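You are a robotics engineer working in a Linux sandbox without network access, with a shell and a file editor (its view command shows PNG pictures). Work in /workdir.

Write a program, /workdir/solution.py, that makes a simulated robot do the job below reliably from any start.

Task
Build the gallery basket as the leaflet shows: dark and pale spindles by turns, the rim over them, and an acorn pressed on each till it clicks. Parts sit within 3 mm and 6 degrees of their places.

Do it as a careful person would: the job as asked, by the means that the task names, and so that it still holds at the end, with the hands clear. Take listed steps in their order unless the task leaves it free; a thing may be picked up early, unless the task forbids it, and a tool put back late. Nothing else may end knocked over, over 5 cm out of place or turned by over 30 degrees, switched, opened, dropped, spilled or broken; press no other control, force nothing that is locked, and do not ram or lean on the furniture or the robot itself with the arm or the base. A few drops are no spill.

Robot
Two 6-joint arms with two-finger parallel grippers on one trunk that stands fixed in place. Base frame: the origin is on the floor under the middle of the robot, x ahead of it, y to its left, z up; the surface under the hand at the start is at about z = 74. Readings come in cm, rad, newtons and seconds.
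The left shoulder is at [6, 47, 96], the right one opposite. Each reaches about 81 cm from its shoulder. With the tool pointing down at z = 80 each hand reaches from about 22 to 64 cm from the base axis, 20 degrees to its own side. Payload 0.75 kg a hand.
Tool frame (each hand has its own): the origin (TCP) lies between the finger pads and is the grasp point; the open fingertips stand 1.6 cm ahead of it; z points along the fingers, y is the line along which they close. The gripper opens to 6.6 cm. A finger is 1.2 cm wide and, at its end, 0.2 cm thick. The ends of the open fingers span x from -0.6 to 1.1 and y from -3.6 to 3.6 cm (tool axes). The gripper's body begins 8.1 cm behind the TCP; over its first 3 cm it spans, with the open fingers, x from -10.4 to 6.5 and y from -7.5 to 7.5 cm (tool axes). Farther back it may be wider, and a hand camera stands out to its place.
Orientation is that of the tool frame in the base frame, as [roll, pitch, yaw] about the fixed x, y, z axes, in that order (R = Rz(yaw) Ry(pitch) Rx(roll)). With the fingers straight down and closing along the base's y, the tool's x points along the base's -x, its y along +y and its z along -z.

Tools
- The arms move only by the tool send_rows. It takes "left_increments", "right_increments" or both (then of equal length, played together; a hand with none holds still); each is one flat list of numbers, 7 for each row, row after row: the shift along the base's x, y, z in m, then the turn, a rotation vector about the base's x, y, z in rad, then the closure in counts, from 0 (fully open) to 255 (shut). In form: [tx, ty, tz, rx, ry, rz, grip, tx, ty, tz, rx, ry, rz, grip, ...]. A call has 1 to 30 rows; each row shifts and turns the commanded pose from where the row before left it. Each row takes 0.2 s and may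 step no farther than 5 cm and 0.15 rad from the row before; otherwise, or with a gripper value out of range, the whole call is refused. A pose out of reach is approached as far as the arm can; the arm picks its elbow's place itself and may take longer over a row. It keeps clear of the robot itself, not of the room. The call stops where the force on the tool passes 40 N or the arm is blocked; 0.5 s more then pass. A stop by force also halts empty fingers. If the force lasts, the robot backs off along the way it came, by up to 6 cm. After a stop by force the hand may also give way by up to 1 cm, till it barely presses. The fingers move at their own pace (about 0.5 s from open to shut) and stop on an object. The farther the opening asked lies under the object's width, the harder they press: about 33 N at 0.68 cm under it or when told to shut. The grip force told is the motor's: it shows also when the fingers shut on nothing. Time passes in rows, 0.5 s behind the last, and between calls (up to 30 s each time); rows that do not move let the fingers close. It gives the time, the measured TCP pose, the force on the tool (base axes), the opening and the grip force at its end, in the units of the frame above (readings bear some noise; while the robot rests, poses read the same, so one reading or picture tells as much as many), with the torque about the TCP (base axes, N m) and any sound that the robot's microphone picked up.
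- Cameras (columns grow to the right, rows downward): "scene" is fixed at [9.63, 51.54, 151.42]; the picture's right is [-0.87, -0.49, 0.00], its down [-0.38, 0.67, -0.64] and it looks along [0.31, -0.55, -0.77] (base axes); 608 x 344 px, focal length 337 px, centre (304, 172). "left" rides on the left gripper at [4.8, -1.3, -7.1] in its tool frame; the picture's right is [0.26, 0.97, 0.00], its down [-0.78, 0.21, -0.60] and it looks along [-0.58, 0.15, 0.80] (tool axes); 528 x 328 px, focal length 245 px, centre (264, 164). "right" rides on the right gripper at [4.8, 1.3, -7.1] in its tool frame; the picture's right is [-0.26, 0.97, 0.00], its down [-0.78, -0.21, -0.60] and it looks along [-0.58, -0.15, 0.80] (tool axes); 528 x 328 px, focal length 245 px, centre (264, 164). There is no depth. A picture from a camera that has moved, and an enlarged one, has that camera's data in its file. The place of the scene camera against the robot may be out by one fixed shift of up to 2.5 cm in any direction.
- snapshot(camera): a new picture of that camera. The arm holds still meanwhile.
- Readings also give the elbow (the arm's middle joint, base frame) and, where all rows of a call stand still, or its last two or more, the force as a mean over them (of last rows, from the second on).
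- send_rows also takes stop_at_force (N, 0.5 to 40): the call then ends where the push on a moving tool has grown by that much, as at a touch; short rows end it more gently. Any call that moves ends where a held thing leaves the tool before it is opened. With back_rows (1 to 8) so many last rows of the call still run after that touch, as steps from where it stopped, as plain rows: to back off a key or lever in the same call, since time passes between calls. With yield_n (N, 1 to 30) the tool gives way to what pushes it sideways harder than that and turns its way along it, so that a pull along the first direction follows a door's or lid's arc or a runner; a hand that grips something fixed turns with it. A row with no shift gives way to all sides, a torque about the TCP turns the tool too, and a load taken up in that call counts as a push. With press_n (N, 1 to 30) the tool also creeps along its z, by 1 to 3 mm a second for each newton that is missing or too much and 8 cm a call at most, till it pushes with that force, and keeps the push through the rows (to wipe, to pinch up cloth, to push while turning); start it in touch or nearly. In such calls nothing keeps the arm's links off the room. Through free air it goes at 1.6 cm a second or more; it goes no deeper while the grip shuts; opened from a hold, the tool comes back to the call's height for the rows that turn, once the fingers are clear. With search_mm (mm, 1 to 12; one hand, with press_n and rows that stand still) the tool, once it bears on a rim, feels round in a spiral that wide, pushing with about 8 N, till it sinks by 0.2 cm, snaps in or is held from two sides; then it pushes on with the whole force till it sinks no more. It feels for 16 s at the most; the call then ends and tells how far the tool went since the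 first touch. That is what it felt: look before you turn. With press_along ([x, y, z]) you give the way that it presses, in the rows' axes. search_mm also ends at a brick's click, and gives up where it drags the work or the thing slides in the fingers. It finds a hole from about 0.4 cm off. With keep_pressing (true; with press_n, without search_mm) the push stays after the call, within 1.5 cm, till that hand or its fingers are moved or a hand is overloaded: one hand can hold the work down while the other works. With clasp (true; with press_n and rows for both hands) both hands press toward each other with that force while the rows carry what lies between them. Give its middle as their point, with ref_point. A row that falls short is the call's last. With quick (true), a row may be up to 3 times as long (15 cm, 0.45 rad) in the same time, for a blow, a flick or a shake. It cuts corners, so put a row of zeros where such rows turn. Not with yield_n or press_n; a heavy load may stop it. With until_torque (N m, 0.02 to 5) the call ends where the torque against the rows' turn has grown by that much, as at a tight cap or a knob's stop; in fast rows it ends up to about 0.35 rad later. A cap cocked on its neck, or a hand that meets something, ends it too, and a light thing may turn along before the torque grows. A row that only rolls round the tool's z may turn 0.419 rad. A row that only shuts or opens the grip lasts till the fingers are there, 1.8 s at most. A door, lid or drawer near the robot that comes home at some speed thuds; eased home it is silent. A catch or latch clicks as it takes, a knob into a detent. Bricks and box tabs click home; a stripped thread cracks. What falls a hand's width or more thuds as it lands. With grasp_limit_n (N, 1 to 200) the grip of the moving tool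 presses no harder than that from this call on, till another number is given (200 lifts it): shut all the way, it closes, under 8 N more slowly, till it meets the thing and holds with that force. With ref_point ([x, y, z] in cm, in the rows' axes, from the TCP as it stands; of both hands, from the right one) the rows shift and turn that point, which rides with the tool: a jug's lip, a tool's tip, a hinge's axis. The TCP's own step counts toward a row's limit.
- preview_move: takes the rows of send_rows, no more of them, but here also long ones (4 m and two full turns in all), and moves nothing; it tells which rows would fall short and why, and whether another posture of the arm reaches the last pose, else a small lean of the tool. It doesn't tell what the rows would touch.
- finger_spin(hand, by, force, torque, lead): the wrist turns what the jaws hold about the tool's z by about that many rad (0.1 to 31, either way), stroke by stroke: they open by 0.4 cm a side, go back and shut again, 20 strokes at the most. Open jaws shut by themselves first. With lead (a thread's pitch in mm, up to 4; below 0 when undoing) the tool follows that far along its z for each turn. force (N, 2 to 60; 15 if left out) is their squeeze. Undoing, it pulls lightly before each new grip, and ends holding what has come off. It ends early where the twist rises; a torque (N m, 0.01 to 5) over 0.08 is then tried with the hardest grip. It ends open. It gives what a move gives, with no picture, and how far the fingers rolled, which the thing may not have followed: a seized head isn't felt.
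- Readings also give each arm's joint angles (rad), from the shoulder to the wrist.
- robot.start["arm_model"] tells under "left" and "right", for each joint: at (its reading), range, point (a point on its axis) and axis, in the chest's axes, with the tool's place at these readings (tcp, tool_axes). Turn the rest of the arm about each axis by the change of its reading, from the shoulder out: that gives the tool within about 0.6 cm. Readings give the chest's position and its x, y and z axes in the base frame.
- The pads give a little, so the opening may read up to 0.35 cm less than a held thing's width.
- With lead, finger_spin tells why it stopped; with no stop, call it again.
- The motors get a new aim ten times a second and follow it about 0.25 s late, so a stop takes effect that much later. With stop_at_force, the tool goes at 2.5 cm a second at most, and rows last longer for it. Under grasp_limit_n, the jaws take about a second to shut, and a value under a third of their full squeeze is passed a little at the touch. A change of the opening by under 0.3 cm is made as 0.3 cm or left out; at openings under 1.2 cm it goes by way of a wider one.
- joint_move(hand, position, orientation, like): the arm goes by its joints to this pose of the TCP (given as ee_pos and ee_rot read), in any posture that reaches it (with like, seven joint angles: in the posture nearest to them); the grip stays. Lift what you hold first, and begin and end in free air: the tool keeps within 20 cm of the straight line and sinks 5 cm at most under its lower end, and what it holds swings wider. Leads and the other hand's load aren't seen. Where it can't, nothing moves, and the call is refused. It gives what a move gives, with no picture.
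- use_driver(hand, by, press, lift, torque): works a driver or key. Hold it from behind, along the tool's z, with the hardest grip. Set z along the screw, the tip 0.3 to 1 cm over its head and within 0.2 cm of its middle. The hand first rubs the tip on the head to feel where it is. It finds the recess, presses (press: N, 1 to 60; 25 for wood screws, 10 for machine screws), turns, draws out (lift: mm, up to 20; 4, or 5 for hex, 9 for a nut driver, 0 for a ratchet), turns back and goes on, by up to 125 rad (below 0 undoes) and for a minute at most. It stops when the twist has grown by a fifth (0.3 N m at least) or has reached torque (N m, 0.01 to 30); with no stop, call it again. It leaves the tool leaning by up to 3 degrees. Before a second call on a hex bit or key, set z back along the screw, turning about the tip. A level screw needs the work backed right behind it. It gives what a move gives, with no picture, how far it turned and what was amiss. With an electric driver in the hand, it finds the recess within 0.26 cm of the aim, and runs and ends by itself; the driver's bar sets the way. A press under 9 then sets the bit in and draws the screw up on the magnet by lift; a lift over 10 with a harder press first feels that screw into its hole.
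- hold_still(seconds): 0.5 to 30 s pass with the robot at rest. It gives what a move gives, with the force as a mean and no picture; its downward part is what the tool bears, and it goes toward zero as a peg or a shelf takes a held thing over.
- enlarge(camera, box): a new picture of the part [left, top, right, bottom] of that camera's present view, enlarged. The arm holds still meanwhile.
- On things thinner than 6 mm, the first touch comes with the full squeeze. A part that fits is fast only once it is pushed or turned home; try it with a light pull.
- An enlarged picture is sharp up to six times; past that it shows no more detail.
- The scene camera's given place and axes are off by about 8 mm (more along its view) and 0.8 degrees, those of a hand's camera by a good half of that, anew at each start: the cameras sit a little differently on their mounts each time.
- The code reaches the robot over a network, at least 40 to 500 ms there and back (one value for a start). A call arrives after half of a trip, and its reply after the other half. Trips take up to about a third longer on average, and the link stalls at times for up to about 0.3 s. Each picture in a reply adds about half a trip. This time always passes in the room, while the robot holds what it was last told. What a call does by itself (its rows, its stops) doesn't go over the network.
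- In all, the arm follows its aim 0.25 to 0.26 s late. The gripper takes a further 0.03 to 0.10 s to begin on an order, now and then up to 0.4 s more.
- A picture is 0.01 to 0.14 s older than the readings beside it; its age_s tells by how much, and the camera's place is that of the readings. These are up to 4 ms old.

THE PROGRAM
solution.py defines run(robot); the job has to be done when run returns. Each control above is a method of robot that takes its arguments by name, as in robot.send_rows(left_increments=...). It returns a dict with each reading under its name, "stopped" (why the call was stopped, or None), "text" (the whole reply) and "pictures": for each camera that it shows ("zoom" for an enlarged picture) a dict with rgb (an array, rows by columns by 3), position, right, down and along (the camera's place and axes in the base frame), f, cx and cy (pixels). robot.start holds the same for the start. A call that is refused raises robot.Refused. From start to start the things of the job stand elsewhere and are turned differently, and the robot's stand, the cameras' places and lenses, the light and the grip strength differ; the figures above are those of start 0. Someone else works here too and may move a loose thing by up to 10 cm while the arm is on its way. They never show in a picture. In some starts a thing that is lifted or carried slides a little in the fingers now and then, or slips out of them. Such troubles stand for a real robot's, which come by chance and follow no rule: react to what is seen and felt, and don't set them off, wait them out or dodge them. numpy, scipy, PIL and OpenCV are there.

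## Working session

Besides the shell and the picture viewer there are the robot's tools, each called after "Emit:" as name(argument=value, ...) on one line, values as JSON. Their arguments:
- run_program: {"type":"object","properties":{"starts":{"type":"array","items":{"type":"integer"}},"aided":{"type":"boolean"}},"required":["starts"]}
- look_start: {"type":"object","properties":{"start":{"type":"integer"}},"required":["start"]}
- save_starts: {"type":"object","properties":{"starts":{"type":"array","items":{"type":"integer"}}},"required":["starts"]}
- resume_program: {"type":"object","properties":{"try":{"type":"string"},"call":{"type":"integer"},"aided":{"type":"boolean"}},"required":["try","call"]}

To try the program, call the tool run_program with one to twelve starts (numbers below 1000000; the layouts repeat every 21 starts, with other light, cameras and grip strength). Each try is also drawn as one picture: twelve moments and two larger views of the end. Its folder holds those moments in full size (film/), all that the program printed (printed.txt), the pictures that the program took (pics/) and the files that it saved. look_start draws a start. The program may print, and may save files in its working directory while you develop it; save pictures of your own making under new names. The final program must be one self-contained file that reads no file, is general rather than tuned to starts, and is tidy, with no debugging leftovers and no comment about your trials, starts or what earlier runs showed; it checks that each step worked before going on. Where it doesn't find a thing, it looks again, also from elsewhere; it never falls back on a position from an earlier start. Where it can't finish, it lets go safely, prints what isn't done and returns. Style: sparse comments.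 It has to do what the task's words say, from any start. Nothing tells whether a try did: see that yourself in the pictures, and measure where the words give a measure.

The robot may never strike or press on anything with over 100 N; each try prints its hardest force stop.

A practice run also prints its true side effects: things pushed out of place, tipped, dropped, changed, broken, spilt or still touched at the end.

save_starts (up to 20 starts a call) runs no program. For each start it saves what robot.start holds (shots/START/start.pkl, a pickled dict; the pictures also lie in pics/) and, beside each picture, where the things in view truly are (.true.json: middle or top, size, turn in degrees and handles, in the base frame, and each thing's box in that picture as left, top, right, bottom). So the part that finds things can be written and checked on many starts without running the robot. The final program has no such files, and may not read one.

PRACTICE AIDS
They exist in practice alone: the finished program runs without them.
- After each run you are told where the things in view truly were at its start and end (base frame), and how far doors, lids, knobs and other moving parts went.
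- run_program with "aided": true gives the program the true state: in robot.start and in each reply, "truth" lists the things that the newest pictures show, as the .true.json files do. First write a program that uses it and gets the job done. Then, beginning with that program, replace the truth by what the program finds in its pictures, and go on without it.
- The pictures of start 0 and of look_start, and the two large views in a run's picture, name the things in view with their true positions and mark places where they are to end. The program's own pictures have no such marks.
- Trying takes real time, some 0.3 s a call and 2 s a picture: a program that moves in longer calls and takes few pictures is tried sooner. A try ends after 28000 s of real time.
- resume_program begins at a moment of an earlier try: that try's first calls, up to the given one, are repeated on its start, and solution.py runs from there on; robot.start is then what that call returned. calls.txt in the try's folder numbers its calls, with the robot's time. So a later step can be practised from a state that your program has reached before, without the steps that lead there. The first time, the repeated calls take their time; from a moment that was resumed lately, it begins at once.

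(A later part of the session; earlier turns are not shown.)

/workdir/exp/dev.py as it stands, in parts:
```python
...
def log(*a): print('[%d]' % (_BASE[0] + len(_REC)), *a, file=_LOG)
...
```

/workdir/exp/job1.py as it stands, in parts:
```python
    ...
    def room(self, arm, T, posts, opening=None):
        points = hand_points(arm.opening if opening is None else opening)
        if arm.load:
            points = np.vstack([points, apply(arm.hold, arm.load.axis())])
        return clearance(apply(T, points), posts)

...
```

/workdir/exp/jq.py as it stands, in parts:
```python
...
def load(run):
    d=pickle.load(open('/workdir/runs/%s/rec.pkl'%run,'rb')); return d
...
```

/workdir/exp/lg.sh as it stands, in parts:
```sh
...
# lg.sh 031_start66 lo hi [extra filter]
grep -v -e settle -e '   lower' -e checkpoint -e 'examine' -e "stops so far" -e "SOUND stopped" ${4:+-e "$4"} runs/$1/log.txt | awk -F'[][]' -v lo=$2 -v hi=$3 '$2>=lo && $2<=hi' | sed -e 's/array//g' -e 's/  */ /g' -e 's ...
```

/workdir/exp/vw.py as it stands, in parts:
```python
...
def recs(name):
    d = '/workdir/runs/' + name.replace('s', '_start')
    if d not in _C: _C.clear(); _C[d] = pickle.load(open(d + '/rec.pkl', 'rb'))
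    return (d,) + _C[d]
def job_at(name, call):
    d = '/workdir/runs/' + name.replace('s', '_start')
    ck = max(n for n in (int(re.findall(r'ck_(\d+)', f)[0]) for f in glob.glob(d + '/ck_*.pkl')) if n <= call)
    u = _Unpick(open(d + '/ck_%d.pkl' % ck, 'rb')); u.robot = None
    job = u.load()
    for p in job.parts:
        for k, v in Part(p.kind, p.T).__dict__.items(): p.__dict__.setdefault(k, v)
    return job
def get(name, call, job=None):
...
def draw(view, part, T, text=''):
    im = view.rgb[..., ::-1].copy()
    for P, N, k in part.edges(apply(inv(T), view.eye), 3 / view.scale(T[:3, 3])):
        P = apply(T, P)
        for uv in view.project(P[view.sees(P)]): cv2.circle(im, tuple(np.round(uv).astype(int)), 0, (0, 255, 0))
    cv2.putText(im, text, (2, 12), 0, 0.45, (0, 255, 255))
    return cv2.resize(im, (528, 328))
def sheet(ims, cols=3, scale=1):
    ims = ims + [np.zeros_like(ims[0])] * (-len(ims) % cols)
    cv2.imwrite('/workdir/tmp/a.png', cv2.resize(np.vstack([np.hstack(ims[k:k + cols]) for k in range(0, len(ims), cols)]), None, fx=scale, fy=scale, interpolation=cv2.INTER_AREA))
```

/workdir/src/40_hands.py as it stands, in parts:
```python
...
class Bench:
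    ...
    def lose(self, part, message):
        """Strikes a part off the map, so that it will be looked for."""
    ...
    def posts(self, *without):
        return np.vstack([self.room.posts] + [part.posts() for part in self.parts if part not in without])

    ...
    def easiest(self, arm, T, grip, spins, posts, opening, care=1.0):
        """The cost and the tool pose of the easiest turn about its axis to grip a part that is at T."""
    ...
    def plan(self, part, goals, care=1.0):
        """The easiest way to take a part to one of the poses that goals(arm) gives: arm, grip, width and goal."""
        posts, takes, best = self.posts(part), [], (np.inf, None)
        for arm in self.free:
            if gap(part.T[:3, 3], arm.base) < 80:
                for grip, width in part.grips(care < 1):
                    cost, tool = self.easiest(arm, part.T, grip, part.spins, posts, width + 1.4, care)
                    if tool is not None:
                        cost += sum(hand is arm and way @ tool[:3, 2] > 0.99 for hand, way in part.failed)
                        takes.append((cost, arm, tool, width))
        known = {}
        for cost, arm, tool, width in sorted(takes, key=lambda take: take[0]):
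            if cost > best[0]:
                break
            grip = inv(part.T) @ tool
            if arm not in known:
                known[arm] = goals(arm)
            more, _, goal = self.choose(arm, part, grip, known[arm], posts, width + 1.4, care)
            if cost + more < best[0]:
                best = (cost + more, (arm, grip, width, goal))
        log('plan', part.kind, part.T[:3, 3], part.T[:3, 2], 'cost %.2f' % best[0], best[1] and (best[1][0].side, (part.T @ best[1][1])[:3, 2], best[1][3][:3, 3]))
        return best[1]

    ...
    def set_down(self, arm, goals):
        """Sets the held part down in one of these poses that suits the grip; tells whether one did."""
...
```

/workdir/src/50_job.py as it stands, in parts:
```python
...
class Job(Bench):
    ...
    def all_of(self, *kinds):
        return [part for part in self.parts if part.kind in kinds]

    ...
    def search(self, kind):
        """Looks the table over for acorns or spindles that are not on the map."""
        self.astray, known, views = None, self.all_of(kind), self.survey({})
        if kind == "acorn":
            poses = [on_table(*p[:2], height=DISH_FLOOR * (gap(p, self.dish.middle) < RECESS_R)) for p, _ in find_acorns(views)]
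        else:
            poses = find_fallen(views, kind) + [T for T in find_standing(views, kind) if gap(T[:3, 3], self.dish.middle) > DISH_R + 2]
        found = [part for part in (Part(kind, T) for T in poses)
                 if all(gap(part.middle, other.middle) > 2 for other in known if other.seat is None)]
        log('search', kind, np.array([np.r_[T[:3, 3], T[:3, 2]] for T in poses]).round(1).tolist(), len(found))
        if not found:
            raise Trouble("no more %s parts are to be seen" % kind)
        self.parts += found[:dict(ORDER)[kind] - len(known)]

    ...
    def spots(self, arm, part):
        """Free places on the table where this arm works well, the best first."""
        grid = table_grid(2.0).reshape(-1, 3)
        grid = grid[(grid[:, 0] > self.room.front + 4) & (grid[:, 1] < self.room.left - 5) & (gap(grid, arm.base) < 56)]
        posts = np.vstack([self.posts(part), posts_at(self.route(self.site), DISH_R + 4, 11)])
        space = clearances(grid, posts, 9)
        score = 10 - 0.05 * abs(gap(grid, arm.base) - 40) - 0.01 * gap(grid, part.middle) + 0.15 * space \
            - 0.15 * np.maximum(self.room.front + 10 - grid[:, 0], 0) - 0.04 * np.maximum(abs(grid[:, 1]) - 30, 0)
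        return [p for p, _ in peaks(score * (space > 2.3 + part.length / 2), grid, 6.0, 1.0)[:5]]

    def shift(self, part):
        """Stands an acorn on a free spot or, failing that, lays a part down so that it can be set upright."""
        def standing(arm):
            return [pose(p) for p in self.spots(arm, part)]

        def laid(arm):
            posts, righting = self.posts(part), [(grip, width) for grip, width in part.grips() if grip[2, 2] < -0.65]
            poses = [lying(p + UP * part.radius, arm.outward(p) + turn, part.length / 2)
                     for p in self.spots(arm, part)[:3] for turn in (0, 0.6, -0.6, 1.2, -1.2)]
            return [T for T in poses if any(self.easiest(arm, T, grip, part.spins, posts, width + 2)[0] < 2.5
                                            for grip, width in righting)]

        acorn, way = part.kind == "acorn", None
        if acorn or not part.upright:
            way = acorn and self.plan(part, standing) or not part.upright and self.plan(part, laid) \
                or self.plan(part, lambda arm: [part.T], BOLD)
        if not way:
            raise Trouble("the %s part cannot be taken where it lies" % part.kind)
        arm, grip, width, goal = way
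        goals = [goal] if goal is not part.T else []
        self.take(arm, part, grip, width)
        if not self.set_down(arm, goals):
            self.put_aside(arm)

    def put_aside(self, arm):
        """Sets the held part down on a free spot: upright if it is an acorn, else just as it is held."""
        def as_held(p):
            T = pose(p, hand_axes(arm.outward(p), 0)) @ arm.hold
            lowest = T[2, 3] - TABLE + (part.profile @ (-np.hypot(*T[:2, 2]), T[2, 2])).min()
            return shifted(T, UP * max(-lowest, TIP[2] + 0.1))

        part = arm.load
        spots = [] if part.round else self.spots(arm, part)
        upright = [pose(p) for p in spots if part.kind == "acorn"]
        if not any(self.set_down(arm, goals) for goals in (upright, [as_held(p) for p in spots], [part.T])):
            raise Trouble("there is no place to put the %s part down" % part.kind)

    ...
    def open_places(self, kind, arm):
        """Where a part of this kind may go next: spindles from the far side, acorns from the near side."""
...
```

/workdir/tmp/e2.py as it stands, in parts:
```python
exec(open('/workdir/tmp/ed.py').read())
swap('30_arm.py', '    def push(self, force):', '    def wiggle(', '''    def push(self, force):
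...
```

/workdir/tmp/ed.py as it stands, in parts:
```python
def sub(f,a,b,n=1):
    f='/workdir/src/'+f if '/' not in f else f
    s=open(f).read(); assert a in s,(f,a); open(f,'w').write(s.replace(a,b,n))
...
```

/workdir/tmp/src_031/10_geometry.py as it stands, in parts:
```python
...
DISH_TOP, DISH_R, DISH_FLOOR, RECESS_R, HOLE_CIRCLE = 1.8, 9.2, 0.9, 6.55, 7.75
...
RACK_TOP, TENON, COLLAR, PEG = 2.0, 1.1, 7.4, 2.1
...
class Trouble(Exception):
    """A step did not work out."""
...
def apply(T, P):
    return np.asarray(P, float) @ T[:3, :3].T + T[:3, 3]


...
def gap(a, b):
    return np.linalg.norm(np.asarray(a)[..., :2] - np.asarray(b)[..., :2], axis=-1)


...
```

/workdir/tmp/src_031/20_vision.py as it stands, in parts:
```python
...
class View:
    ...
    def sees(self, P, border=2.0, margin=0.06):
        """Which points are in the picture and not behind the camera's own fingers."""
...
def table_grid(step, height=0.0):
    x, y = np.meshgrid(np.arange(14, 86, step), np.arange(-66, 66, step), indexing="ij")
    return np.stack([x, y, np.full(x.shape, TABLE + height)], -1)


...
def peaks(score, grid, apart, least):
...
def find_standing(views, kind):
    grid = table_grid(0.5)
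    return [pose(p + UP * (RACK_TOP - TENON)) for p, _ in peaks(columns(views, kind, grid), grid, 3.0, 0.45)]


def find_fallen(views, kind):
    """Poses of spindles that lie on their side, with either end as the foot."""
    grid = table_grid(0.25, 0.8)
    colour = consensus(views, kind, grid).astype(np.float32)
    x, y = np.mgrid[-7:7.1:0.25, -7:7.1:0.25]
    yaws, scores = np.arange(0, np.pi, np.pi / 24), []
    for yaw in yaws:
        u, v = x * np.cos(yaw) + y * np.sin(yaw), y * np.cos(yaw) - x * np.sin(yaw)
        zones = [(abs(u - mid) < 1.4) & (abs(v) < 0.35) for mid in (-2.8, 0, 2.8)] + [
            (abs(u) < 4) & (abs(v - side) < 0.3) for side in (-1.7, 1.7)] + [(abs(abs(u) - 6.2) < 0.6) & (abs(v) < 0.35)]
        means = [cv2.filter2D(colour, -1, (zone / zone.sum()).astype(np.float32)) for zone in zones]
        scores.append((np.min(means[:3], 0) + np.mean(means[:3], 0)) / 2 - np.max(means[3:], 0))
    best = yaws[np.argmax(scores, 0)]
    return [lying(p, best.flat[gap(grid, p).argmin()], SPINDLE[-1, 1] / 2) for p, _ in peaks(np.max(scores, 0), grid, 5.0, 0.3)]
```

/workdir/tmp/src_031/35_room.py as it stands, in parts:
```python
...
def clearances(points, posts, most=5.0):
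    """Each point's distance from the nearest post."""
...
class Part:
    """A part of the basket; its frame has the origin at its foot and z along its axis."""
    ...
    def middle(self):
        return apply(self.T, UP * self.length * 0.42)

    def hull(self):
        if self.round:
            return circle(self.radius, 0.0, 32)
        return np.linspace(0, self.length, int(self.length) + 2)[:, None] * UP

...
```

```bash
cd /workdir && cat > tmp/e.py <<'E'
exec(open('/workdir/tmp/ed.py').read())
A, H, J = 'src/30_arm.py', 'src/40_hands.py', 'src/50_job.py'
sub(H, "cost += sum(hand is arm and", "cost += 2 * sum(hand is arm and")
sub(H, "posts, takes, best = self.posts(part), [], (np.inf, None)", "posts, takes, best = self.posts(part), [], (4.0 if care == 1 else np.inf, None)")
sub(J, "(gap(grid, arm.base) < 56)]", "(gap(grid, arm.base) < 58)]")
sub(J, "peaks(score * (space > 2.3 + part.length / 2), grid, 6.0, 1.0)[:5]]\n", """peaks(score * (space > 3.5), grid, 6.0, 1.0)[:5]]

    def roomy(self, part, poses):
        return [T for T in poses if clearances(apply(T, part.hull()), self.posts(part)).min() > 2.3]
""")
sub(J, "            return [T for T in poses if any(self.easiest(arm, T, grip, part.spins, posts, width + 2)[0] < 2.5\n                                            for grip, width in righting)]",
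       "            return [T for T in self.roomy(part, poses)\n                    if any(self.easiest(arm, T, grip, part.spins, posts, width + 2)[0] < 2.5 for grip, width in righting)]")
sub(J, "        if not any(self.set_down(arm, goals) for goals in (upright, [as_held(p) for p in spots], [part.T])):",
       "        if not any(self.set_down(arm, goals) for goals in (upright, self.roomy(part, map(as_held, spots)), [part.T])):")
E
python3 tmp/e.py; exp/lg.sh 031_start14 300 390; cat > tmp/t.py <<'E'
exec(open('/workdir/exp/vw.py').read())
import time
job = job_at('031s15', 531)
part = [p for p in job.parts if p.kind=='pale' and not p.upright][0]
for arm in job.arms: print(arm.side, job.spots(arm, part))
job.take = lambda *a: (_ for _ in ()).throw(Trouble('take'))
t = time.time()
try: job.shift(part)
except Trouble as e: print(e, time.time() - t)
E
python3 tmp/t.py; python3 exp/show.py 3 0.7 031s14:377,378,379,380,381,382
```

```text
[300] gripped 0.66 [-0.05 0.03 0.06 -0. 0.01 0. ]
[301] DROP [ 59.8 -15.16 85.69]
[303] SETBACK the dark part slipped out of the fingers
[335] search dark [[59.5, -20.0, 74.9, 0.0, 0.0, 1.0], [77.5, 2.5, 74.9, 0.0, 0.0, 1.0]] 1
[335] plan dark [ 59.12 -19.94 74.9 ] [0. 0. 1.] cost 0.09 ('right', ([ 0.19, 0.07, -0.98]), ([46.6 , -6.68, 74.74]))
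[338] refit dark [ 0.22 -0.26 0. 0. 0. 0. ] share 0.81 n 170
[342] refit dark [-0.02 0.02 -0. 0. 0. 0. ] share 0.76 n 163
[345] at grip [ 0.03 -0.02 -0.09 0. -0. 0. ]
[346] gripped 0.66 [-0.02 0.04 -0.25 0. -0. 0. ]
[351] basket [-0.08 -0.1 -0.01 0.01 0. 0.01] share 0.86 n 223 doubt 0.047
[352] in hand [-0.07 -0.02 -0.03 -0. -0.01 -0. ] shares [0.85] 174
[359] hover [ 0.1 -0.01 0.43]
[365] missed
[367] basket [ 0.01 -0.01 0.02 0.01 0. 0. ] share 0.82 n 175 doubt 0.054
[368] in hand [ 0.05 0. -0.05 -0. 0.01 0. ] shares [0.85] 176
[370] hover [ 0. -0.01 0.56]
[373] entered 1
[378] seated 0.08947191204381966
[382] check dark [-0.02 -0.04 0.02 -0.01 -0. -0. ] share 0.83 n 176
[382] plan dark [77.5 2.5 74.9] [0. 0. 1.] cost inf None
[382] plan dark [77.5 2.5 74.9] [0. 0. 1.] cost inf None
[382] SETBACK the dark part cannot be taken where it lies
[383] plan dark [77.5 2.5 74.9] [0. 0. 1.] cost inf None
[383] plan dark [77.5 2.5 74.9] [0. 0. 1.] cost inf None
[383] SETBACK the dark part cannot be taken where it lies
[383] plan dark [77.5 2.5 74.9] [0. 0. 1.] cost inf None
[383] plan dark [77.5 2.5 74.9] [0. 0. 1.] cost inf None
[383] SETBACK the dark part cannot be taken where it lies
[383] plan dark [77.5 2.5 74.9] [0. 0. 1.] cost inf None
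[383] plan dark [77.5 2.5 74.9] [0. 0. 1.] cost inf None
[383] SETBACK the dark part cannot be taken where it lies
[383] plan dark [77.5 2.5 74.9] [0. 0. 1.] cost inf None
[383] plan dark [77.5 2.5 74.9] [0. 0. 1.] cost inf None
[383] SETBACK the dark part cannot be taken where it lies
[383] plan dark [77.5 2.5 74.9] [0. 0. 1.] cost inf None
[383] plan dark [77.5 2.5 74.9] [0. 0. 1.] cost inf None
[383] SETBACK the dark part cannot be taken where it lies
[383] plan dark [77.5 2.5 74.9] [0. 0. 1.] cost inf None
[383] plan dark [77.5 2.5 74.9] [0. 0. 1.] cost inf None
[383] SETBACK the dark part cannot be taken where it lies
[383] plan dark [77.5 2.5 74.9] [0. 0. 1.] cost inf None
[383] plan dark [77.5 2.5 74.9] [0. 0. 1.] cost inf None
[383] SETBACK the dark part cannot be taken where it lies
[383] plan dark [77.5 2.5 74.9] [0. 0. 1.] cost inf None
[383] plan dark [77.5 2.5 74.9] [0. 0. 1.] cost inf None
[383] SETBACK the dark part cannot be taken where it lies
[383] plan dark [77.5 2.5 74.9] [0. 0. 1.] cost inf None
[383] plan dark [77.5 2.5 74.9] [0. 0. 1.] cost inf None
[383] SETBACK the dark part cannot be taken where it lies
[383] plan dark [77.5 2.5 74.9] [0. 0. 1.] cost inf None
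[383] plan dark [77.5 2.5 74.9] [0. 0. 1.] cost inf None
[383] SETBACK the dark part cannot be taken where it lies
[383] plan dark [77.5 2.5 74.9] [0. 0. 1.] cost inf None
[383] plan dark [77.5 2.5 74.9] [0. 0. 1.] cost inf None
[383] SETBACK the dark part cannot be taken where it lies
[383] plan dark [77.5 2.5 74.9] [0. 0. 1.] cost inf None
[383] plan dark [77.5 2.5 74.9] [0. 0. 1.] cost inf None
[383] SETBACK the dark part cannot be taken where it lies
[383] plan dark [77.5 2.5 74.9] [0. 0. 1.] cost inf None
[383] plan dark [77.5 2.5 74.9] [0. 0. 1.] cost inf None
[383] SETBACK the dark part cannot be taken where it lies
[383] plan dark [77.5 2.5 74.9] [0. 0. 1.] cost inf None
[383] plan dark [77.5 2.5 74.9] [0. 0. 1.] cost inf None
[383] SETBACK the dark part cannot be taken where it lies
[383] plan dark [77.5 2.5 74.9] [0. 0. 1.] cost inf None
[383] plan dark [77.5 2.5 74.9] [0. 0. 1.] cost inf None
[383] SETBACK the dark part cannot be taken where it lies
[383] plan dark [77.5 2.5 74.9] [0. 0. 1.] cost inf None
[383] plan dark [77.5 2.5 74.9] [0. 0. 1.] cost inf None
[383] SETBACK the dark part cannot be taken where it lies
[383] plan dark [77.5 2.5 74.9] [0. 0. 1.] cost inf None
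[383] plan dark [77.5 2.5 74.9] [0. 0. 1.] cost inf None
[383] SETBACK the dark part cannot be taken where it lies
[383] plan dark [77.5 2.5 74.9] [0. 0. 1.] cost inf None
[383] plan dark [77.5 2.5 74.9] [0. 0. 1.] cost inf None
[383] SETBACK the dark part cannot be taken where it lies
[383] plan dark [77.5 2.5 74.9] [0. 0. 1.] cost inf None
[383] plan dark [77.5 2.5 74.9] [0. 0. 1.] cost inf None
[383] SETBACK the dark part cannot be taken where it lies
[383] plan dark [77.5 2.5 74.9] [0. 0. 1.] cost inf None
[383] plan dark [77.5 2.5 74.9] [0. 0. 1.] cost inf None
[383] SETBACK the dark part cannot be taken where it lies
[383] plan dark [77.5 2.5 74.9] [0. 0. 1.] cost inf None
[383] plan dark [77.5 2.5 74.9] [0. 0. 1.] cost inf None
[383] SETBACK the dark part cannot be taken where it lies
[383] plan dark [77.5 2.5 74.9] [0. 0. 1.] cost inf None
[383] plan dark [77.5 2.5 74.9] [0. 0. 1.] cost inf None
[383] SETBACK the dark part cannot be taken where it lies
[383] plan dark [77.5 2.5 74.9] [0. 0. 1.] cost inf None
[383] plan dark [77.5 2.5 74.9] [0. 0. 1.] cost inf None
[383] SETBACK the dark part cannot be taken where it lies
[383] plan dark [77.5 2.5 74.9] [0. 0. 1.] cost inf None
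[383] plan dark [77.5 2.5 74.9] [0. 0. 1.] cost inf None
[383] SETBACK the dark part cannot be taken where it lies
left [array([42., 20., 74.]), array([52., 32., 74.]), array([36., 32., 74.]), array([54., 26., 74.]), array([52., 12., 74.])]
right [array([ 38., -22.,  74.]), array([ 40., -28.,  74.]), array([ 48., -30.,  74.]), array([ 44., -18.,  74.]), array([ 44., -38.,  74.])]
plan pale [48.14 13.32 74.84] [ 0.84 -0.55 -0.02] cost 0.57 ('left', array([ 0.19, -0.13, -0.97]), array([31.29, 31.35, 74.85]))
take 0.487255334854126
```

View /workdir/tmp/a.png

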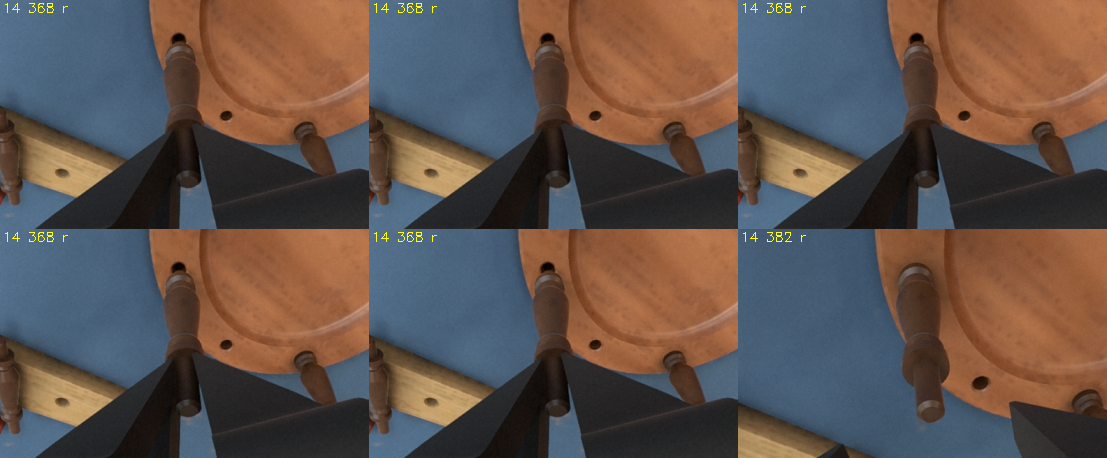

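```bash
cd /workdir && cat > tmp/e.py <<'E'
exec(open('/workdir/tmp/ed.py').read())
V, A, H, J = 'src/20_vision.py', 'src/30_arm.py', 'src/40_hands.py', 'src/50_job.py'
sub(V, '''def find_fallen(views, kind):
    """Poses of spindles that lie on their side, with either end as the foot."""
    grid = table_grid(0.25, 0.8)''', '''def find_fallen(views, kind, level):
    """Poses of spindles that lie on their side at this level, with either end as the foot."""
    grid = table_grid(0.25, level + 0.8)''')
sub(J, '''            poses = find_fallen(views, kind) + [T for T in find_standing(views, kind) if gap(T[:3, 3], self.dish.middle) > DISH_R + 2]
''', '''            standing = [T for T in find_standing(views, kind) if gap(T[:3, 3], self.dish.middle) > DISH_R + 2]
            poses = [T for T in find_fallen(views, kind, 0) + standing + find_fallen(views, kind, RACK_TOP)
                     if clearances(Part(kind, T).middle, self.room.posts) > 0]
''')
sub(J, '''        if not way:
            raise Trouble("the %s part cannot be taken where it lies" % part.kind)
''', '''        if not way:
            if part.snags > 3 and not part.round:
                self.lose(part, "the %s part is given up where it lies")
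            raise Trouble("the %s part cannot be taken where it lies" % part.kind)
''')
E
python3 tmp/e.py; cat > tmp/t.py <<'E'
exec(open('/workdir/exp/vw.py').read())
d, start, rec, base = recs('031s14')
job = job_at('031s14', 303)
views = [get('031s14', c, job)[1] for c in range(304, 336) if rec[c - 1][2]['pictures']]
job.survey = lambda places: views
job.search('dark')
print([(p.T[:3,3], p.T[:3,2]) for p in job.all_of('dark')])
part = job.parts[-1]
print(job.plan(part, lambda arm: job.open_places('dark', arm)) is not None)
job.take = lambda *a: (_ for _ in ()).throw(Trouble('take'))
try: job.shift(part)
except Trouble as e: print(e)
sheet([draw(v, part, part.T) for v in views if v.sees(part.middle[None], 30).all()][:4], 2)
E
python3 tmp/t.py
```

```text
search dark [[59.5, -20.0, 74.9, 0.0, 0.0, 1.0], [54.3, -14.4, 76.8, 1.0, 0.1, 0.0]] 0Traceback (most recent call last):
  File "/workdir/tmp/t.py", line 6, in <module>
    job.search('dark')
    ~~~~~~~~~~^^^^^^^^
  File "src", line 1367, in search
Trouble: no more dark parts are to be seen
```

View /workdir/tmp/a.png

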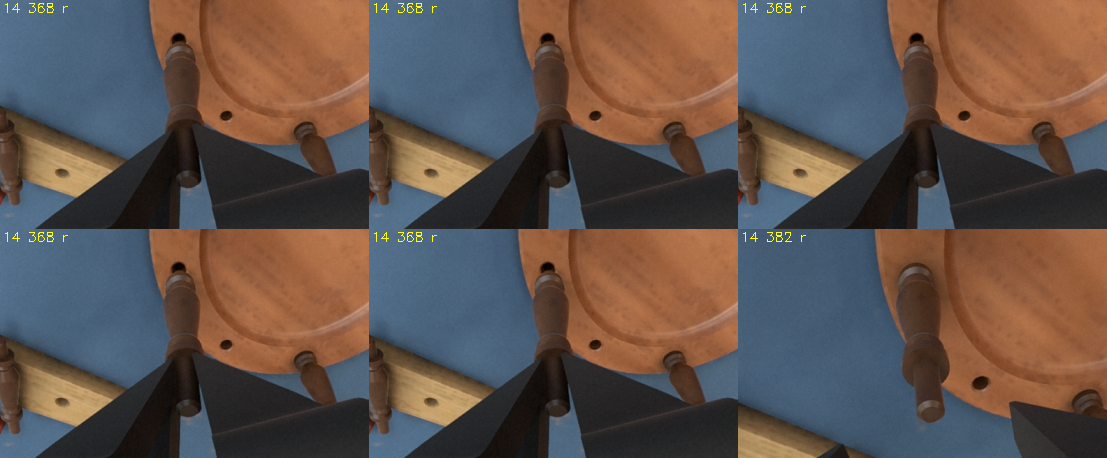

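```bash
cd /workdir && sed -i "s/job_at('031s14', 303)/job_at('031s14', 306)/; s/range(304, 336)/range(305, 336)/" tmp/t.py && python3 tmp/t.py
```

```text
search dark [[59.5, -20.0, 74.9, 0.0, 0.0, 1.0], [54.3, -14.4, 76.8, 1.0, 0.1, 0.0]] 1
[(array([47.84,  4.21, 74.73]), array([-0.01,  0.  ,  1.  ])), (array([36.96,  5.45, 74.65]), array([-0.01,  0.  ,  1.  ])), (array([ 59.12, -19.94,  74.9 ]), array([0., 0., 1.])), (array([ 54.29, -14.37,  76.8 ]), array([0.99, 0.13, 0.  ]))]
plan dark [ 54.29 -14.37  76.8 ] [0.99 0.13 0.  ] cost 4.00 None
False
plan dark [ 54.29 -14.37  76.8 ] [0.99 0.13 0.  ] cost 4.00 None
plan dark [ 54.29 -14.37  76.8 ] [0.99 0.13 0.  ] cost 1.44 ('right', array([ 0.64,  0.08, -0.76]), array([ 54.29, -14.37,  76.8 ]))
take
```

View /workdir/tmp/a.png

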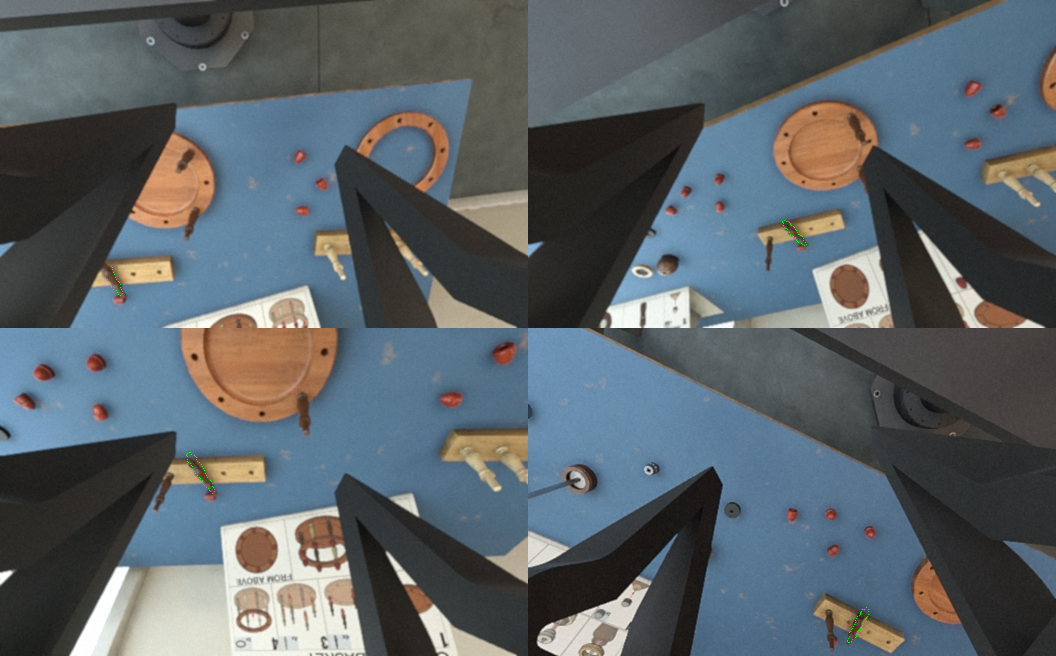

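```bash
cd /workdir && f() { grep -v -e settle -e checkpoint -e 'examine' -e "stops so far" -e "SOUND stopped" runs/$1/log.txt | awk -F'[][]' -v lo=$2 -v hi=$3 '$2>=lo && $2<=hi' | sed -e 's/array//g' -e 's/  */ /g' -e 's/; the commanded.*//' | cut -c1-130; echo; }; f 031_start62 398 430; f 031_start12 608 650; f 031_start13 738 760
```

```text
[398] lower [ 0.15 -0.41 0.43] lag 0.28 F [-1.3 1.2 11.9]
[399] lower [ 0.21 -0.51 0.4 ] lag 0.47 F [ 1.4 -2.8 10.5]
[401] lower [ 0.29 -0.47 0.37] wiggled
[402] lower [ 0.44 -0.73 0.2 ] lag 0.23 F [ 4.5 -7.7 10.9]
[403] lower [ 0.41 -0.69 0.16] lag 0.36 F [ 3.3 -5.6 10.8]
[404] entered 0
[405] lower [ 0.62 -1.15 0.53] lag 0.36 F [ 4.2 -7.6 9.6]
[406] lower [ 0.72 -1.22 0.48] lag 0.56 F [ 5.3 -9.3 14. ]
[409] lower [ 0.91 -1.54 0.49] lag 0.44 F [ 5.6 -8.7 12.8]
[410] lower [ 0.93 -1.57 0.49] lag 0.60 F [ 5. -8.6 14.4]
[411] seated 0.49255218910387555
[411] SETBACK the pale part does not go all the way down
[416] basket [-0.03 0.04 0.09 -0. -0.01 0.01] share 0.75 n 163 doubt 0.040
[417] in hand [ 1.03 -0.01 -0.47 0. 0.14 -0. ] shares [0.88] 213
[419] hover [-0.07 -0.03 0.35]
[420] lower [-0.06 -0.02 0.44] lag 0.00 F [ 5.7 -11.5 -1.9]
[421] lower [0.01 0.02 0.02] lag 0.04 F [ 5.2 -10.3 -1.9]
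[421] entered 0
[422] lower [-0.04 0.02 0.12] lag 0.04 F [ 4.8 -9.5 -1. ]
[423] lower [-0. 0.03 0.05] lag 0.19 F [ 4.3 -7. -1.1]
[423] seated 0.04900793660898728
[427] check pale [-0.02 0.12 -0.03 0. -0. 0. ] share 0.92 n 197
[427] plan pale [56.25 30.96 74.9 ] [0. 0. 1.] cost 0.22 ('left', ([ 0.2 , -0.03, -0.98]), ([32.53, -9. , 74.81]))

[613] hover [ 0.04 -0. 0.15]
[614] lower [0.07 0.06 0.25] lag 0.00 F [ 7.1 -14.1 0.1]
[615] lower [ 0.05 0.14 -0.01] lag 0.09 F [ 6.4 -13.2 0.3]
[615] entered 0
[616] lower [0.06 0.07 1.28] lag 0.25 F [ 5.3 -11. 1.2]
[617] lower [0.1 0.1 1. ] lag 0.32 F [ 6.7 -12.1 1.9]
[618] lower [0.06 0.12 0.83] lag 0.43 F [ 5.1 -10.4 3.1]
[619] lower [0.05 0.14 0.66] lag 0.43 F [ 5.3 -11.4 5.3]
[620] lower [0.02 0.19 0.54] lag 0.48 F [ 4.1 -10.5 5.5]
[621] lower [-0.02 0.27 0.39] lag 0.46 F [ 4.8 -11.2 8.1]
[622] lower [-0.02 0.27 0.4 ] lag 0.61 F [ 2. -6.5 6.3]
[625] lower [-0.06 0.19 0.42] lag 0.49 F [ 5.9 -9.9 4.4]
[626] lower [-0.06 0.17 0.43] lag 0.61 F [ 3.7 -8.1 3.3]
[627] seated 0.42849672686192264
[627] SETBACK the rim part does not go all the way down
[632] basket [ 0.03 0.03 0.02 -0. -0.01 0. ] share 0.92 n 220 doubt 0.036
[633] in hand [ 0.12 -0.01 -0.32 -0.03 -0.04 -0.02] shares [0.65 0.64 0.64 0.65 0.64 0.65 0.62 0.11 0.19] 162
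[636] hover [ 0. -0.07 0.32]
[637] lower [-0.02 -0.03 0.55] lag 0.08 F [ 2.2 -3. 7.4]
[638] lower [ 0.02 -0.13 0.39] lag 0.34 F [ 3.4 -5.2 12.4]
[639] lower [ 0.04 -0.14 0.38] lag 0.49 F [ 2.4 -3.8 12.1]
[641] lower [ 0.01 -0. 0.36] wiggled
[642] lower [ 0.07 -0.1 0.35] lag 0.39 F [ 6.2 -10.8 11.9]
[643] missed
[645] basket [ 0.01 -0.05 -0.01 -0. -0.01 0. ] share 0.85 n 188 doubt 0.044
[646] in hand [-0.02 -0.01 0.17 0.02 -0.1 -0. ] shares [0.58 0.6 0.59 0.61 0.6 0.62 0.58 0.12 0.24] 151
[649] hover [-0.02 -0.01 0.45]
[650] lower [ 0.14 -0.15 0.93] lag 0.33 F [-1.1 0.2 2.1]

[740] hover [0.05 0.03 0.43]
[741] lower [ 0.07 -0. 0.67] lag 0.09 F [ 0.6 -0.4 1.7]
[742] lower [ 0.13 -0.13 0.44] lag 0.27 F [ 1.4 -1.8 3.9]
[743] lower [ 0.13 -0.16 0.22] lag 0.28 F [ 2.1 -2. 4.9]
[744] lower [ 0.18 -0.26 0.11] lag 0.39 F [ 1.5 -3.4 6.3]
[745] lower [ 0.18 -0.28 0.04] lag 0.43 F [ 1.1 -2.3 7.1]
[746] entered 0
[747] lower [ 0.22 -0.38 1.29] lag 0.20 F [ 5.8 -6.6 7.5]
[748] lower [ 0.39 -0.4 0.98] lag 0.29 F [ 8.4 -7.5 9.8]
[749] lower [ 0.53 -0.45 0.86] lag 0.48 F [ 6.9 -6.9 10.5]
[750] lower [ 0.53 -0.43 0.85] lag 0.59 F [ 6.3 -6.3 10. ]
[753] lower [ 0.74 -0.51 0.82] lag 0.35 F [ 6.4 -7.4 11. ]
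[754] lower [ 0.82 -0.48 0.78] lag 0.56 F [ 6.1 -6.7 11.7]
[755] seated 0.7757354405552519
[755] SETBACK the rim part does not go all the way down
[760] basket [ 0.09 -0.04 0.01 -0. -0. -0.01] share 0.79 n 69 doubt 0.145
```

```bash
cd /workdir && f() { grep -v -e settle -e checkpoint -e 'examine' -e "stops so far" -e "SOUND stopped" runs/$1/log.txt | awk -F'[][]' -v lo=$2 -v hi=$3 '$2>=lo && $2<=hi' | sed -e 's/array//g' -e 's/  */ /g' -e 's/; the commanded.*//' | cut -c1-130; echo; }; f 031_start62 1245 1272; f 031_start62 1392 1411; f 031_start67 1038 1057; f 031_start72 775 800
```

```text
[1249] hover [0.07 0.05 0.58]
[1250] lower [0.16 0.26 1.1 ] lag 0.37 F [3.5 4.8 3.3]
[1251] lower [0.13 0.21 0.85] lag 0.25 F [-0.4 1. 2.2]
[1252] lower [0.18 0.27 0.63] lag 0.29 F [ 6.3 10.8 8.2]
[1253] lower [0.2 0.37 0.43] lag 0.30 F [ 7.4 12. 7.7]
[1254] lower [0.28 0.43 0.23] lag 0.29 F [ 8.4 13.7 8.8]
[1255] lower [0.26 0.41 0.16] lag 0.43 F [ 7.5 13.5 10.3]
[1256] entered 0
[1257] lower [0.32 0.67 0.33] lag 0.36 F [3.7 5.9 8.3]
[1259] push 8 [-0.24 -0.13 -0.32] [ 7.22 10.99 13.96] 1.67
[1260] push 12 [-0.25 -0.15 -0.45] [ 7.73 10.97 16.55] 1.67
[1261] push 16 [-0.4 -0.23 -0.7 ] [ 6.35 8.11 15.8 ] 1.67
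[1263] in hand [-0.4 -0.02 -0.33 0.02 0.16 -0. ] shares [0.47 0.5 0.47 0.52 0.41 0.49 0.38 0.43 0.14] 47
[1263] unclicked at [0.39 0.38 0.4 ] [0.07 0.11 0.99]
[1264] SOUND heard thud
[1267] check acorn [-0.35 -0.32 -0.01 -0. -0. 0. ] share 0.07 n 10
[1271] check acorn [ 0.55 -0.04 0.01 0. -0. -0. ] share 0.10 n 13
[1271] SETBACK the acorn part did not stay in its place

[1393] hover [ 0.03 -0.04 0.43]
[1394] lower [ 0.11 -0.18 0.75] lag 0.17 F [ 1.5 -1.5 3. ]
[1395] lower [ 0.18 -0.24 0.6 ] lag 0.35 F [ 2.9 -2.6 4.8]
[1396] lower [ 0.19 -0.25 0.58] lag 0.48 F [-2.6 4.5 6.1]
[1398] lower [ 0.03 -0.15 0.54] wiggled
[1399] lower [ 0.22 -0.4 0.33] lag 0.18 F [ 6.5 -8.3 8.9]
[1400] lower [ 0.4 -0.53 0.16] lag 0.23 F [ 9.3 -10.1 11.4]
[1401] lower [ 0.4 -0.53 0.16] lag 0.40 F [-1.2 1.3 6.5]
[1402] entered 0
[1403] lower [ 0.6 -0.77 0.21] lag 0.22 F [ 8.2 -9.3 11. ]
[1404] lower [ 0.64 -0.79 0.2 ] lag 0.39 F [ 6. -6.5 11.4]
[1406] push 8 [ 0.08 0.08 -0.1 ] [ 4.3 -5.73 15.07] 1.67
[1407] push 12 [-0.01 0.22 -0.45] [-0.16 -0.63 15.42] 1.69
[1408] push 16 [ 0.02 0.21 -0.66] [ 5. -6.6 18.65] 1.67
[1410] in hand [-0.36 0.06 -0.41 -0.02 0.22 0. ] shares [0.45 0.54 0.27 0.43 0.17 0.45 0.22 0.47 0.27] 52
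[1410] unclicked at [ 0.51 -0.91 0.27] [ 0.07 -0.16 0.98]
[1410] SETBACK an acorn is not on its peg

[1038] in hand [-0.02 -0.02 0.07 -0. -0.04 0. ] shares [0.81] 83
[1041] hover [0.07 0.04 0.47]
[1042] lower [ 0.07 -0.15 0.67] lag 0.06 F [-2.5 3. 1.7]
[1043] lower [ 0.21 -0.32 0.58] lag 0.41 F [ 1. -1.5 8.1]
[1045] lower [ 0.19 -0.38 0.48] wiggled
[1046] lower [ 0.34 -0.52 0.37] lag 0.29 F [ 3.8 -3.1 10.1]
[1047] lower [ 0.33 -0.52 0.14] lag 0.17 F [ 2.2 -1.9 9.4]
[1048] lower [ 0.4 -0.58 0.12] lag 0.38 F [ 1.9 -0.8 10.8]
[1049] entered 0
[1050] lower [ 0.6 -0.73 0.26] lag 0.35 F [ 6.8 -6.1 12.1]
[1052] push 8 [-0. 0.02 -0.03] [ 1.69 -1.89 13.23] 1.74
[1053] push 12 [-0.14 0.03 -0.26] [ 2.78 -2.69 15.22] 1.71
[1054] push 16 [-0.09 0.07 -0.3 ] [ 0.4 0.2 18.44] 1.71
[1056] in hand [ 0.16 0.04 -0.4 -0.03 0.31 0. ] shares [0.71 0.77] 79
[1056] unclicked at [ 0.4 -0.52 0.77] [ 0.2 -0.18 0.96]
[1056] SETBACK an acorn is not on its peg

[776] basket [-0.01 0.11 -0.07 -0. 0. 0. ] share 0.52 n 165 doubt 0.025
[777] in hand [ 0.01 0.02 0.08 0. -0.05 0. ] shares [0.84] 82
[779] hover [-0.02 0.03 0.55]
[780] lower [0.16 0.31 0.75] lag 0.05 F [1.4 2.8 5.2]
[781] lower [0.25 0.49 0.74] lag 0.48 F [1.7 0. 9.4]
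[783] lower [0.32 0.58 0.69] wiggled
[784] lower [0.43 0.83 0.3 ] lag 0.01 F [6.8 8.2 8.2]
[785] lower [0.53 0.97 0.15] lag 0.25 F [5.9 6.5 9.1]
[786] lower [0.53 0.97 0.04] lag 0.29 F [5.8 8.1 9.7]
[787] entered 0
[788] lower [0.61 1.12 0.02] lag 0.12 F [ 7.9 10.6 11.6]
[789] push 8 [-0.06 -0.13 -0.22] [ 4.91 8.82 19.7 ] 1.66
[790] push 12 [-0.07 -0.14 -0.23] [-1.28 -0.96 19.98] 1.66
[791] push 16 [-0.01 -0.08 -0.26] [-2.9 -3.9 20.96] 1.66
[793] in hand [-0.12 -0.01 -0.22 0.01 0.28 -0. ] shares [0.35 0.43 0.31 0.48 0.22 0.49 0.23 0.52 0.18] 41
[793] SETBACK the part in the fingers is not to be seen
[798] basket [ 0.05 -0. -0.04 0. 0. -0. ] share 0.52 n 163 doubt 0.025
[799] in hand [-0.11 -0. -0.24 0.01 0.29 0. ] shares [0.36 0.37 0.32 0.48 0.21 0.46 0.19 0.52 0.19] 41
[799] SETBACK the part in the fingers is not to be seen
```

```bash
cd /workdir && cat > exp/ent.py <<'E'
import sys, glob, pickle, re, numpy as np
np.set_printoptions(precision=2, suppress=True, linewidth=200)
rows = []
for d in sorted(sum([glob.glob('/workdir/runs/%s_*' % r) for r in sys.argv[1:]], [])):
    start, rec, base = pickle.load(open(d + '/rec.pkl', 'rb'))
    kind, cur = None, None
    for l in open(d + '/log.txt'):
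        m = re.match(r'\[(\d+)\] +(\w+)', l)
        if not m: continue
        c, w = int(m[1]), m[2]
        if w == 'refit': kind = l.split()[2]
        if w == 'hover':
            name, kw, r = [x for x in rec[:c - base] if x[0] == 'send_rows'][-1]
            side = 'left' if 'left_increments' in kw else 'right'
            out = np.array(r[side + '_ee_pos'][:2]) - (6, 47 if side == 'left' else -47); reach = np.linalg.norm(out); out /= reach
            M = np.array([[out[0], out[1], 0], [-out[1], out[0], 0], [0, 0, 1]])
            cur = dict(start=int(d.split('start')[1]), call=c, kind={'dark': 'sp', 'pale': 'sp'}.get(kind, kind), reach=reach, pts=[M @ np.array(re.findall(r'\[(.*?)\]', l)[1].split(), float) + (0, 0, 0.6)], wig=0)
        elif w == 'lower' and cur:
            cur['pts'].append(M @ np.array(re.findall(r'\[(.*?)\]', l)[1].split(), float)); cur['wig'] += 'wiggled' in l
        elif w in ('entered', 'missed') and cur:
            cur['ok'] = w == 'entered'; rows.append(cur); cur = None
for kind in ('sp', 'rim', 'acorn'):
    R = [r for r in rows if r['kind'] == kind]
    for name, S in (('direct', [r for r in R if r['ok'] and not r['wig']]), ('wiggled', [r for r in R if r['ok'] and r['wig']]), ('missed', [r for r in R if not r['ok']])):
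        if not S: continue
        H, F, L = (np.array([r['pts'][min(k, len(r['pts']) - 1)] for r in S]) for k in (0, 1, -1))
        print(kind, name, len(S), 'hover', H.mean(0), H.std(0), 'first', F.mean(0), F.std(0), 'last', L.mean(0), L.std(0), 'far', (np.hypot(*L[:, :2].T) > 0.45).sum(), 'reach %.1f' % np.mean([r['reach'] for r in S]))
pickle.dump(rows, open('/workdir/tmp/ent.pkl', 'wb'))
E
python3 exp/ent.py 029 030 031
```

```text
sp direct 238 hover [-0.   -0.    0.98] [0.06 0.04 0.13] first [-0.01  0.01  0.5 ] [0.1  0.05 0.17] last [-0.05  0.01 -0.15] [0.15 0.05 0.14] far 0 reach 56.7
sp wiggled 36 hover [-0.02  0.01  0.97] [0.06 0.07 0.1 ] first [ 0.09 -0.01  0.61] [0.14 0.09 0.13] last [ 0.11  0.01 -0.11] [0.31 0.14 0.17] far 5 reach 56.3
sp missed 67 hover [0.03 0.01 0.98] [0.09 0.05 0.11] first [0.25 0.01 0.7 ] [0.13 0.07 0.13] last [0.86 0.01 0.55] [0.38 0.14 0.12] far 55 reach 56.1
rim direct 33 hover [-0.  0.  1.] [0.05 0.04 0.1 ] first [-0.   0.   0.5] [0.11 0.05 0.2 ] last [-0.06  0.   -0.16] [0.18 0.06 0.17] far 0 reach 52.7
rim wiggled 1 hover [-0.09  0.    0.9 ] [0. 0. 0.] first [-0.08  0.1   0.57] [0. 0. 0.] last [-0.09  0.06 -0.02] [0. 0. 0.] far 0 reach 54.1
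rim missed 8 hover [ 0.01 -0.01  1.02] [0.09 0.07 0.14] first [0.16 0.02 0.85] [0.14 0.1  0.23] last [0.48 0.01 0.83] [0.34 0.22 0.34] far 4 reach 51.5
acorn direct 226 hover [-0.01  0.    0.98] [0.04 0.04 0.1 ] first [-0.02  0.    0.48] [0.11 0.05 0.2 ] last [-0.04 -0.   -0.1 ] [0.16 0.05 0.1 ] far 3 reach 53.6
acorn wiggled 29 hover [0. 0. 1.] [0.04 0.04 0.1 ] first [ 0.14 -0.    0.66] [0.12 0.05 0.14] last [ 0.33 -0.03 -0.03] [0.31 0.14 0.1 ] far 9 reach 55.5
acorn missed 27 hover [-0.   -0.    1.03] [0.05 0.05 0.13] first [0.13 0.   0.74] [0.17 0.06 0.22] last [ 0.46 -0.    0.44] [0.46 0.11 0.16] far 17 reach 57.5
```

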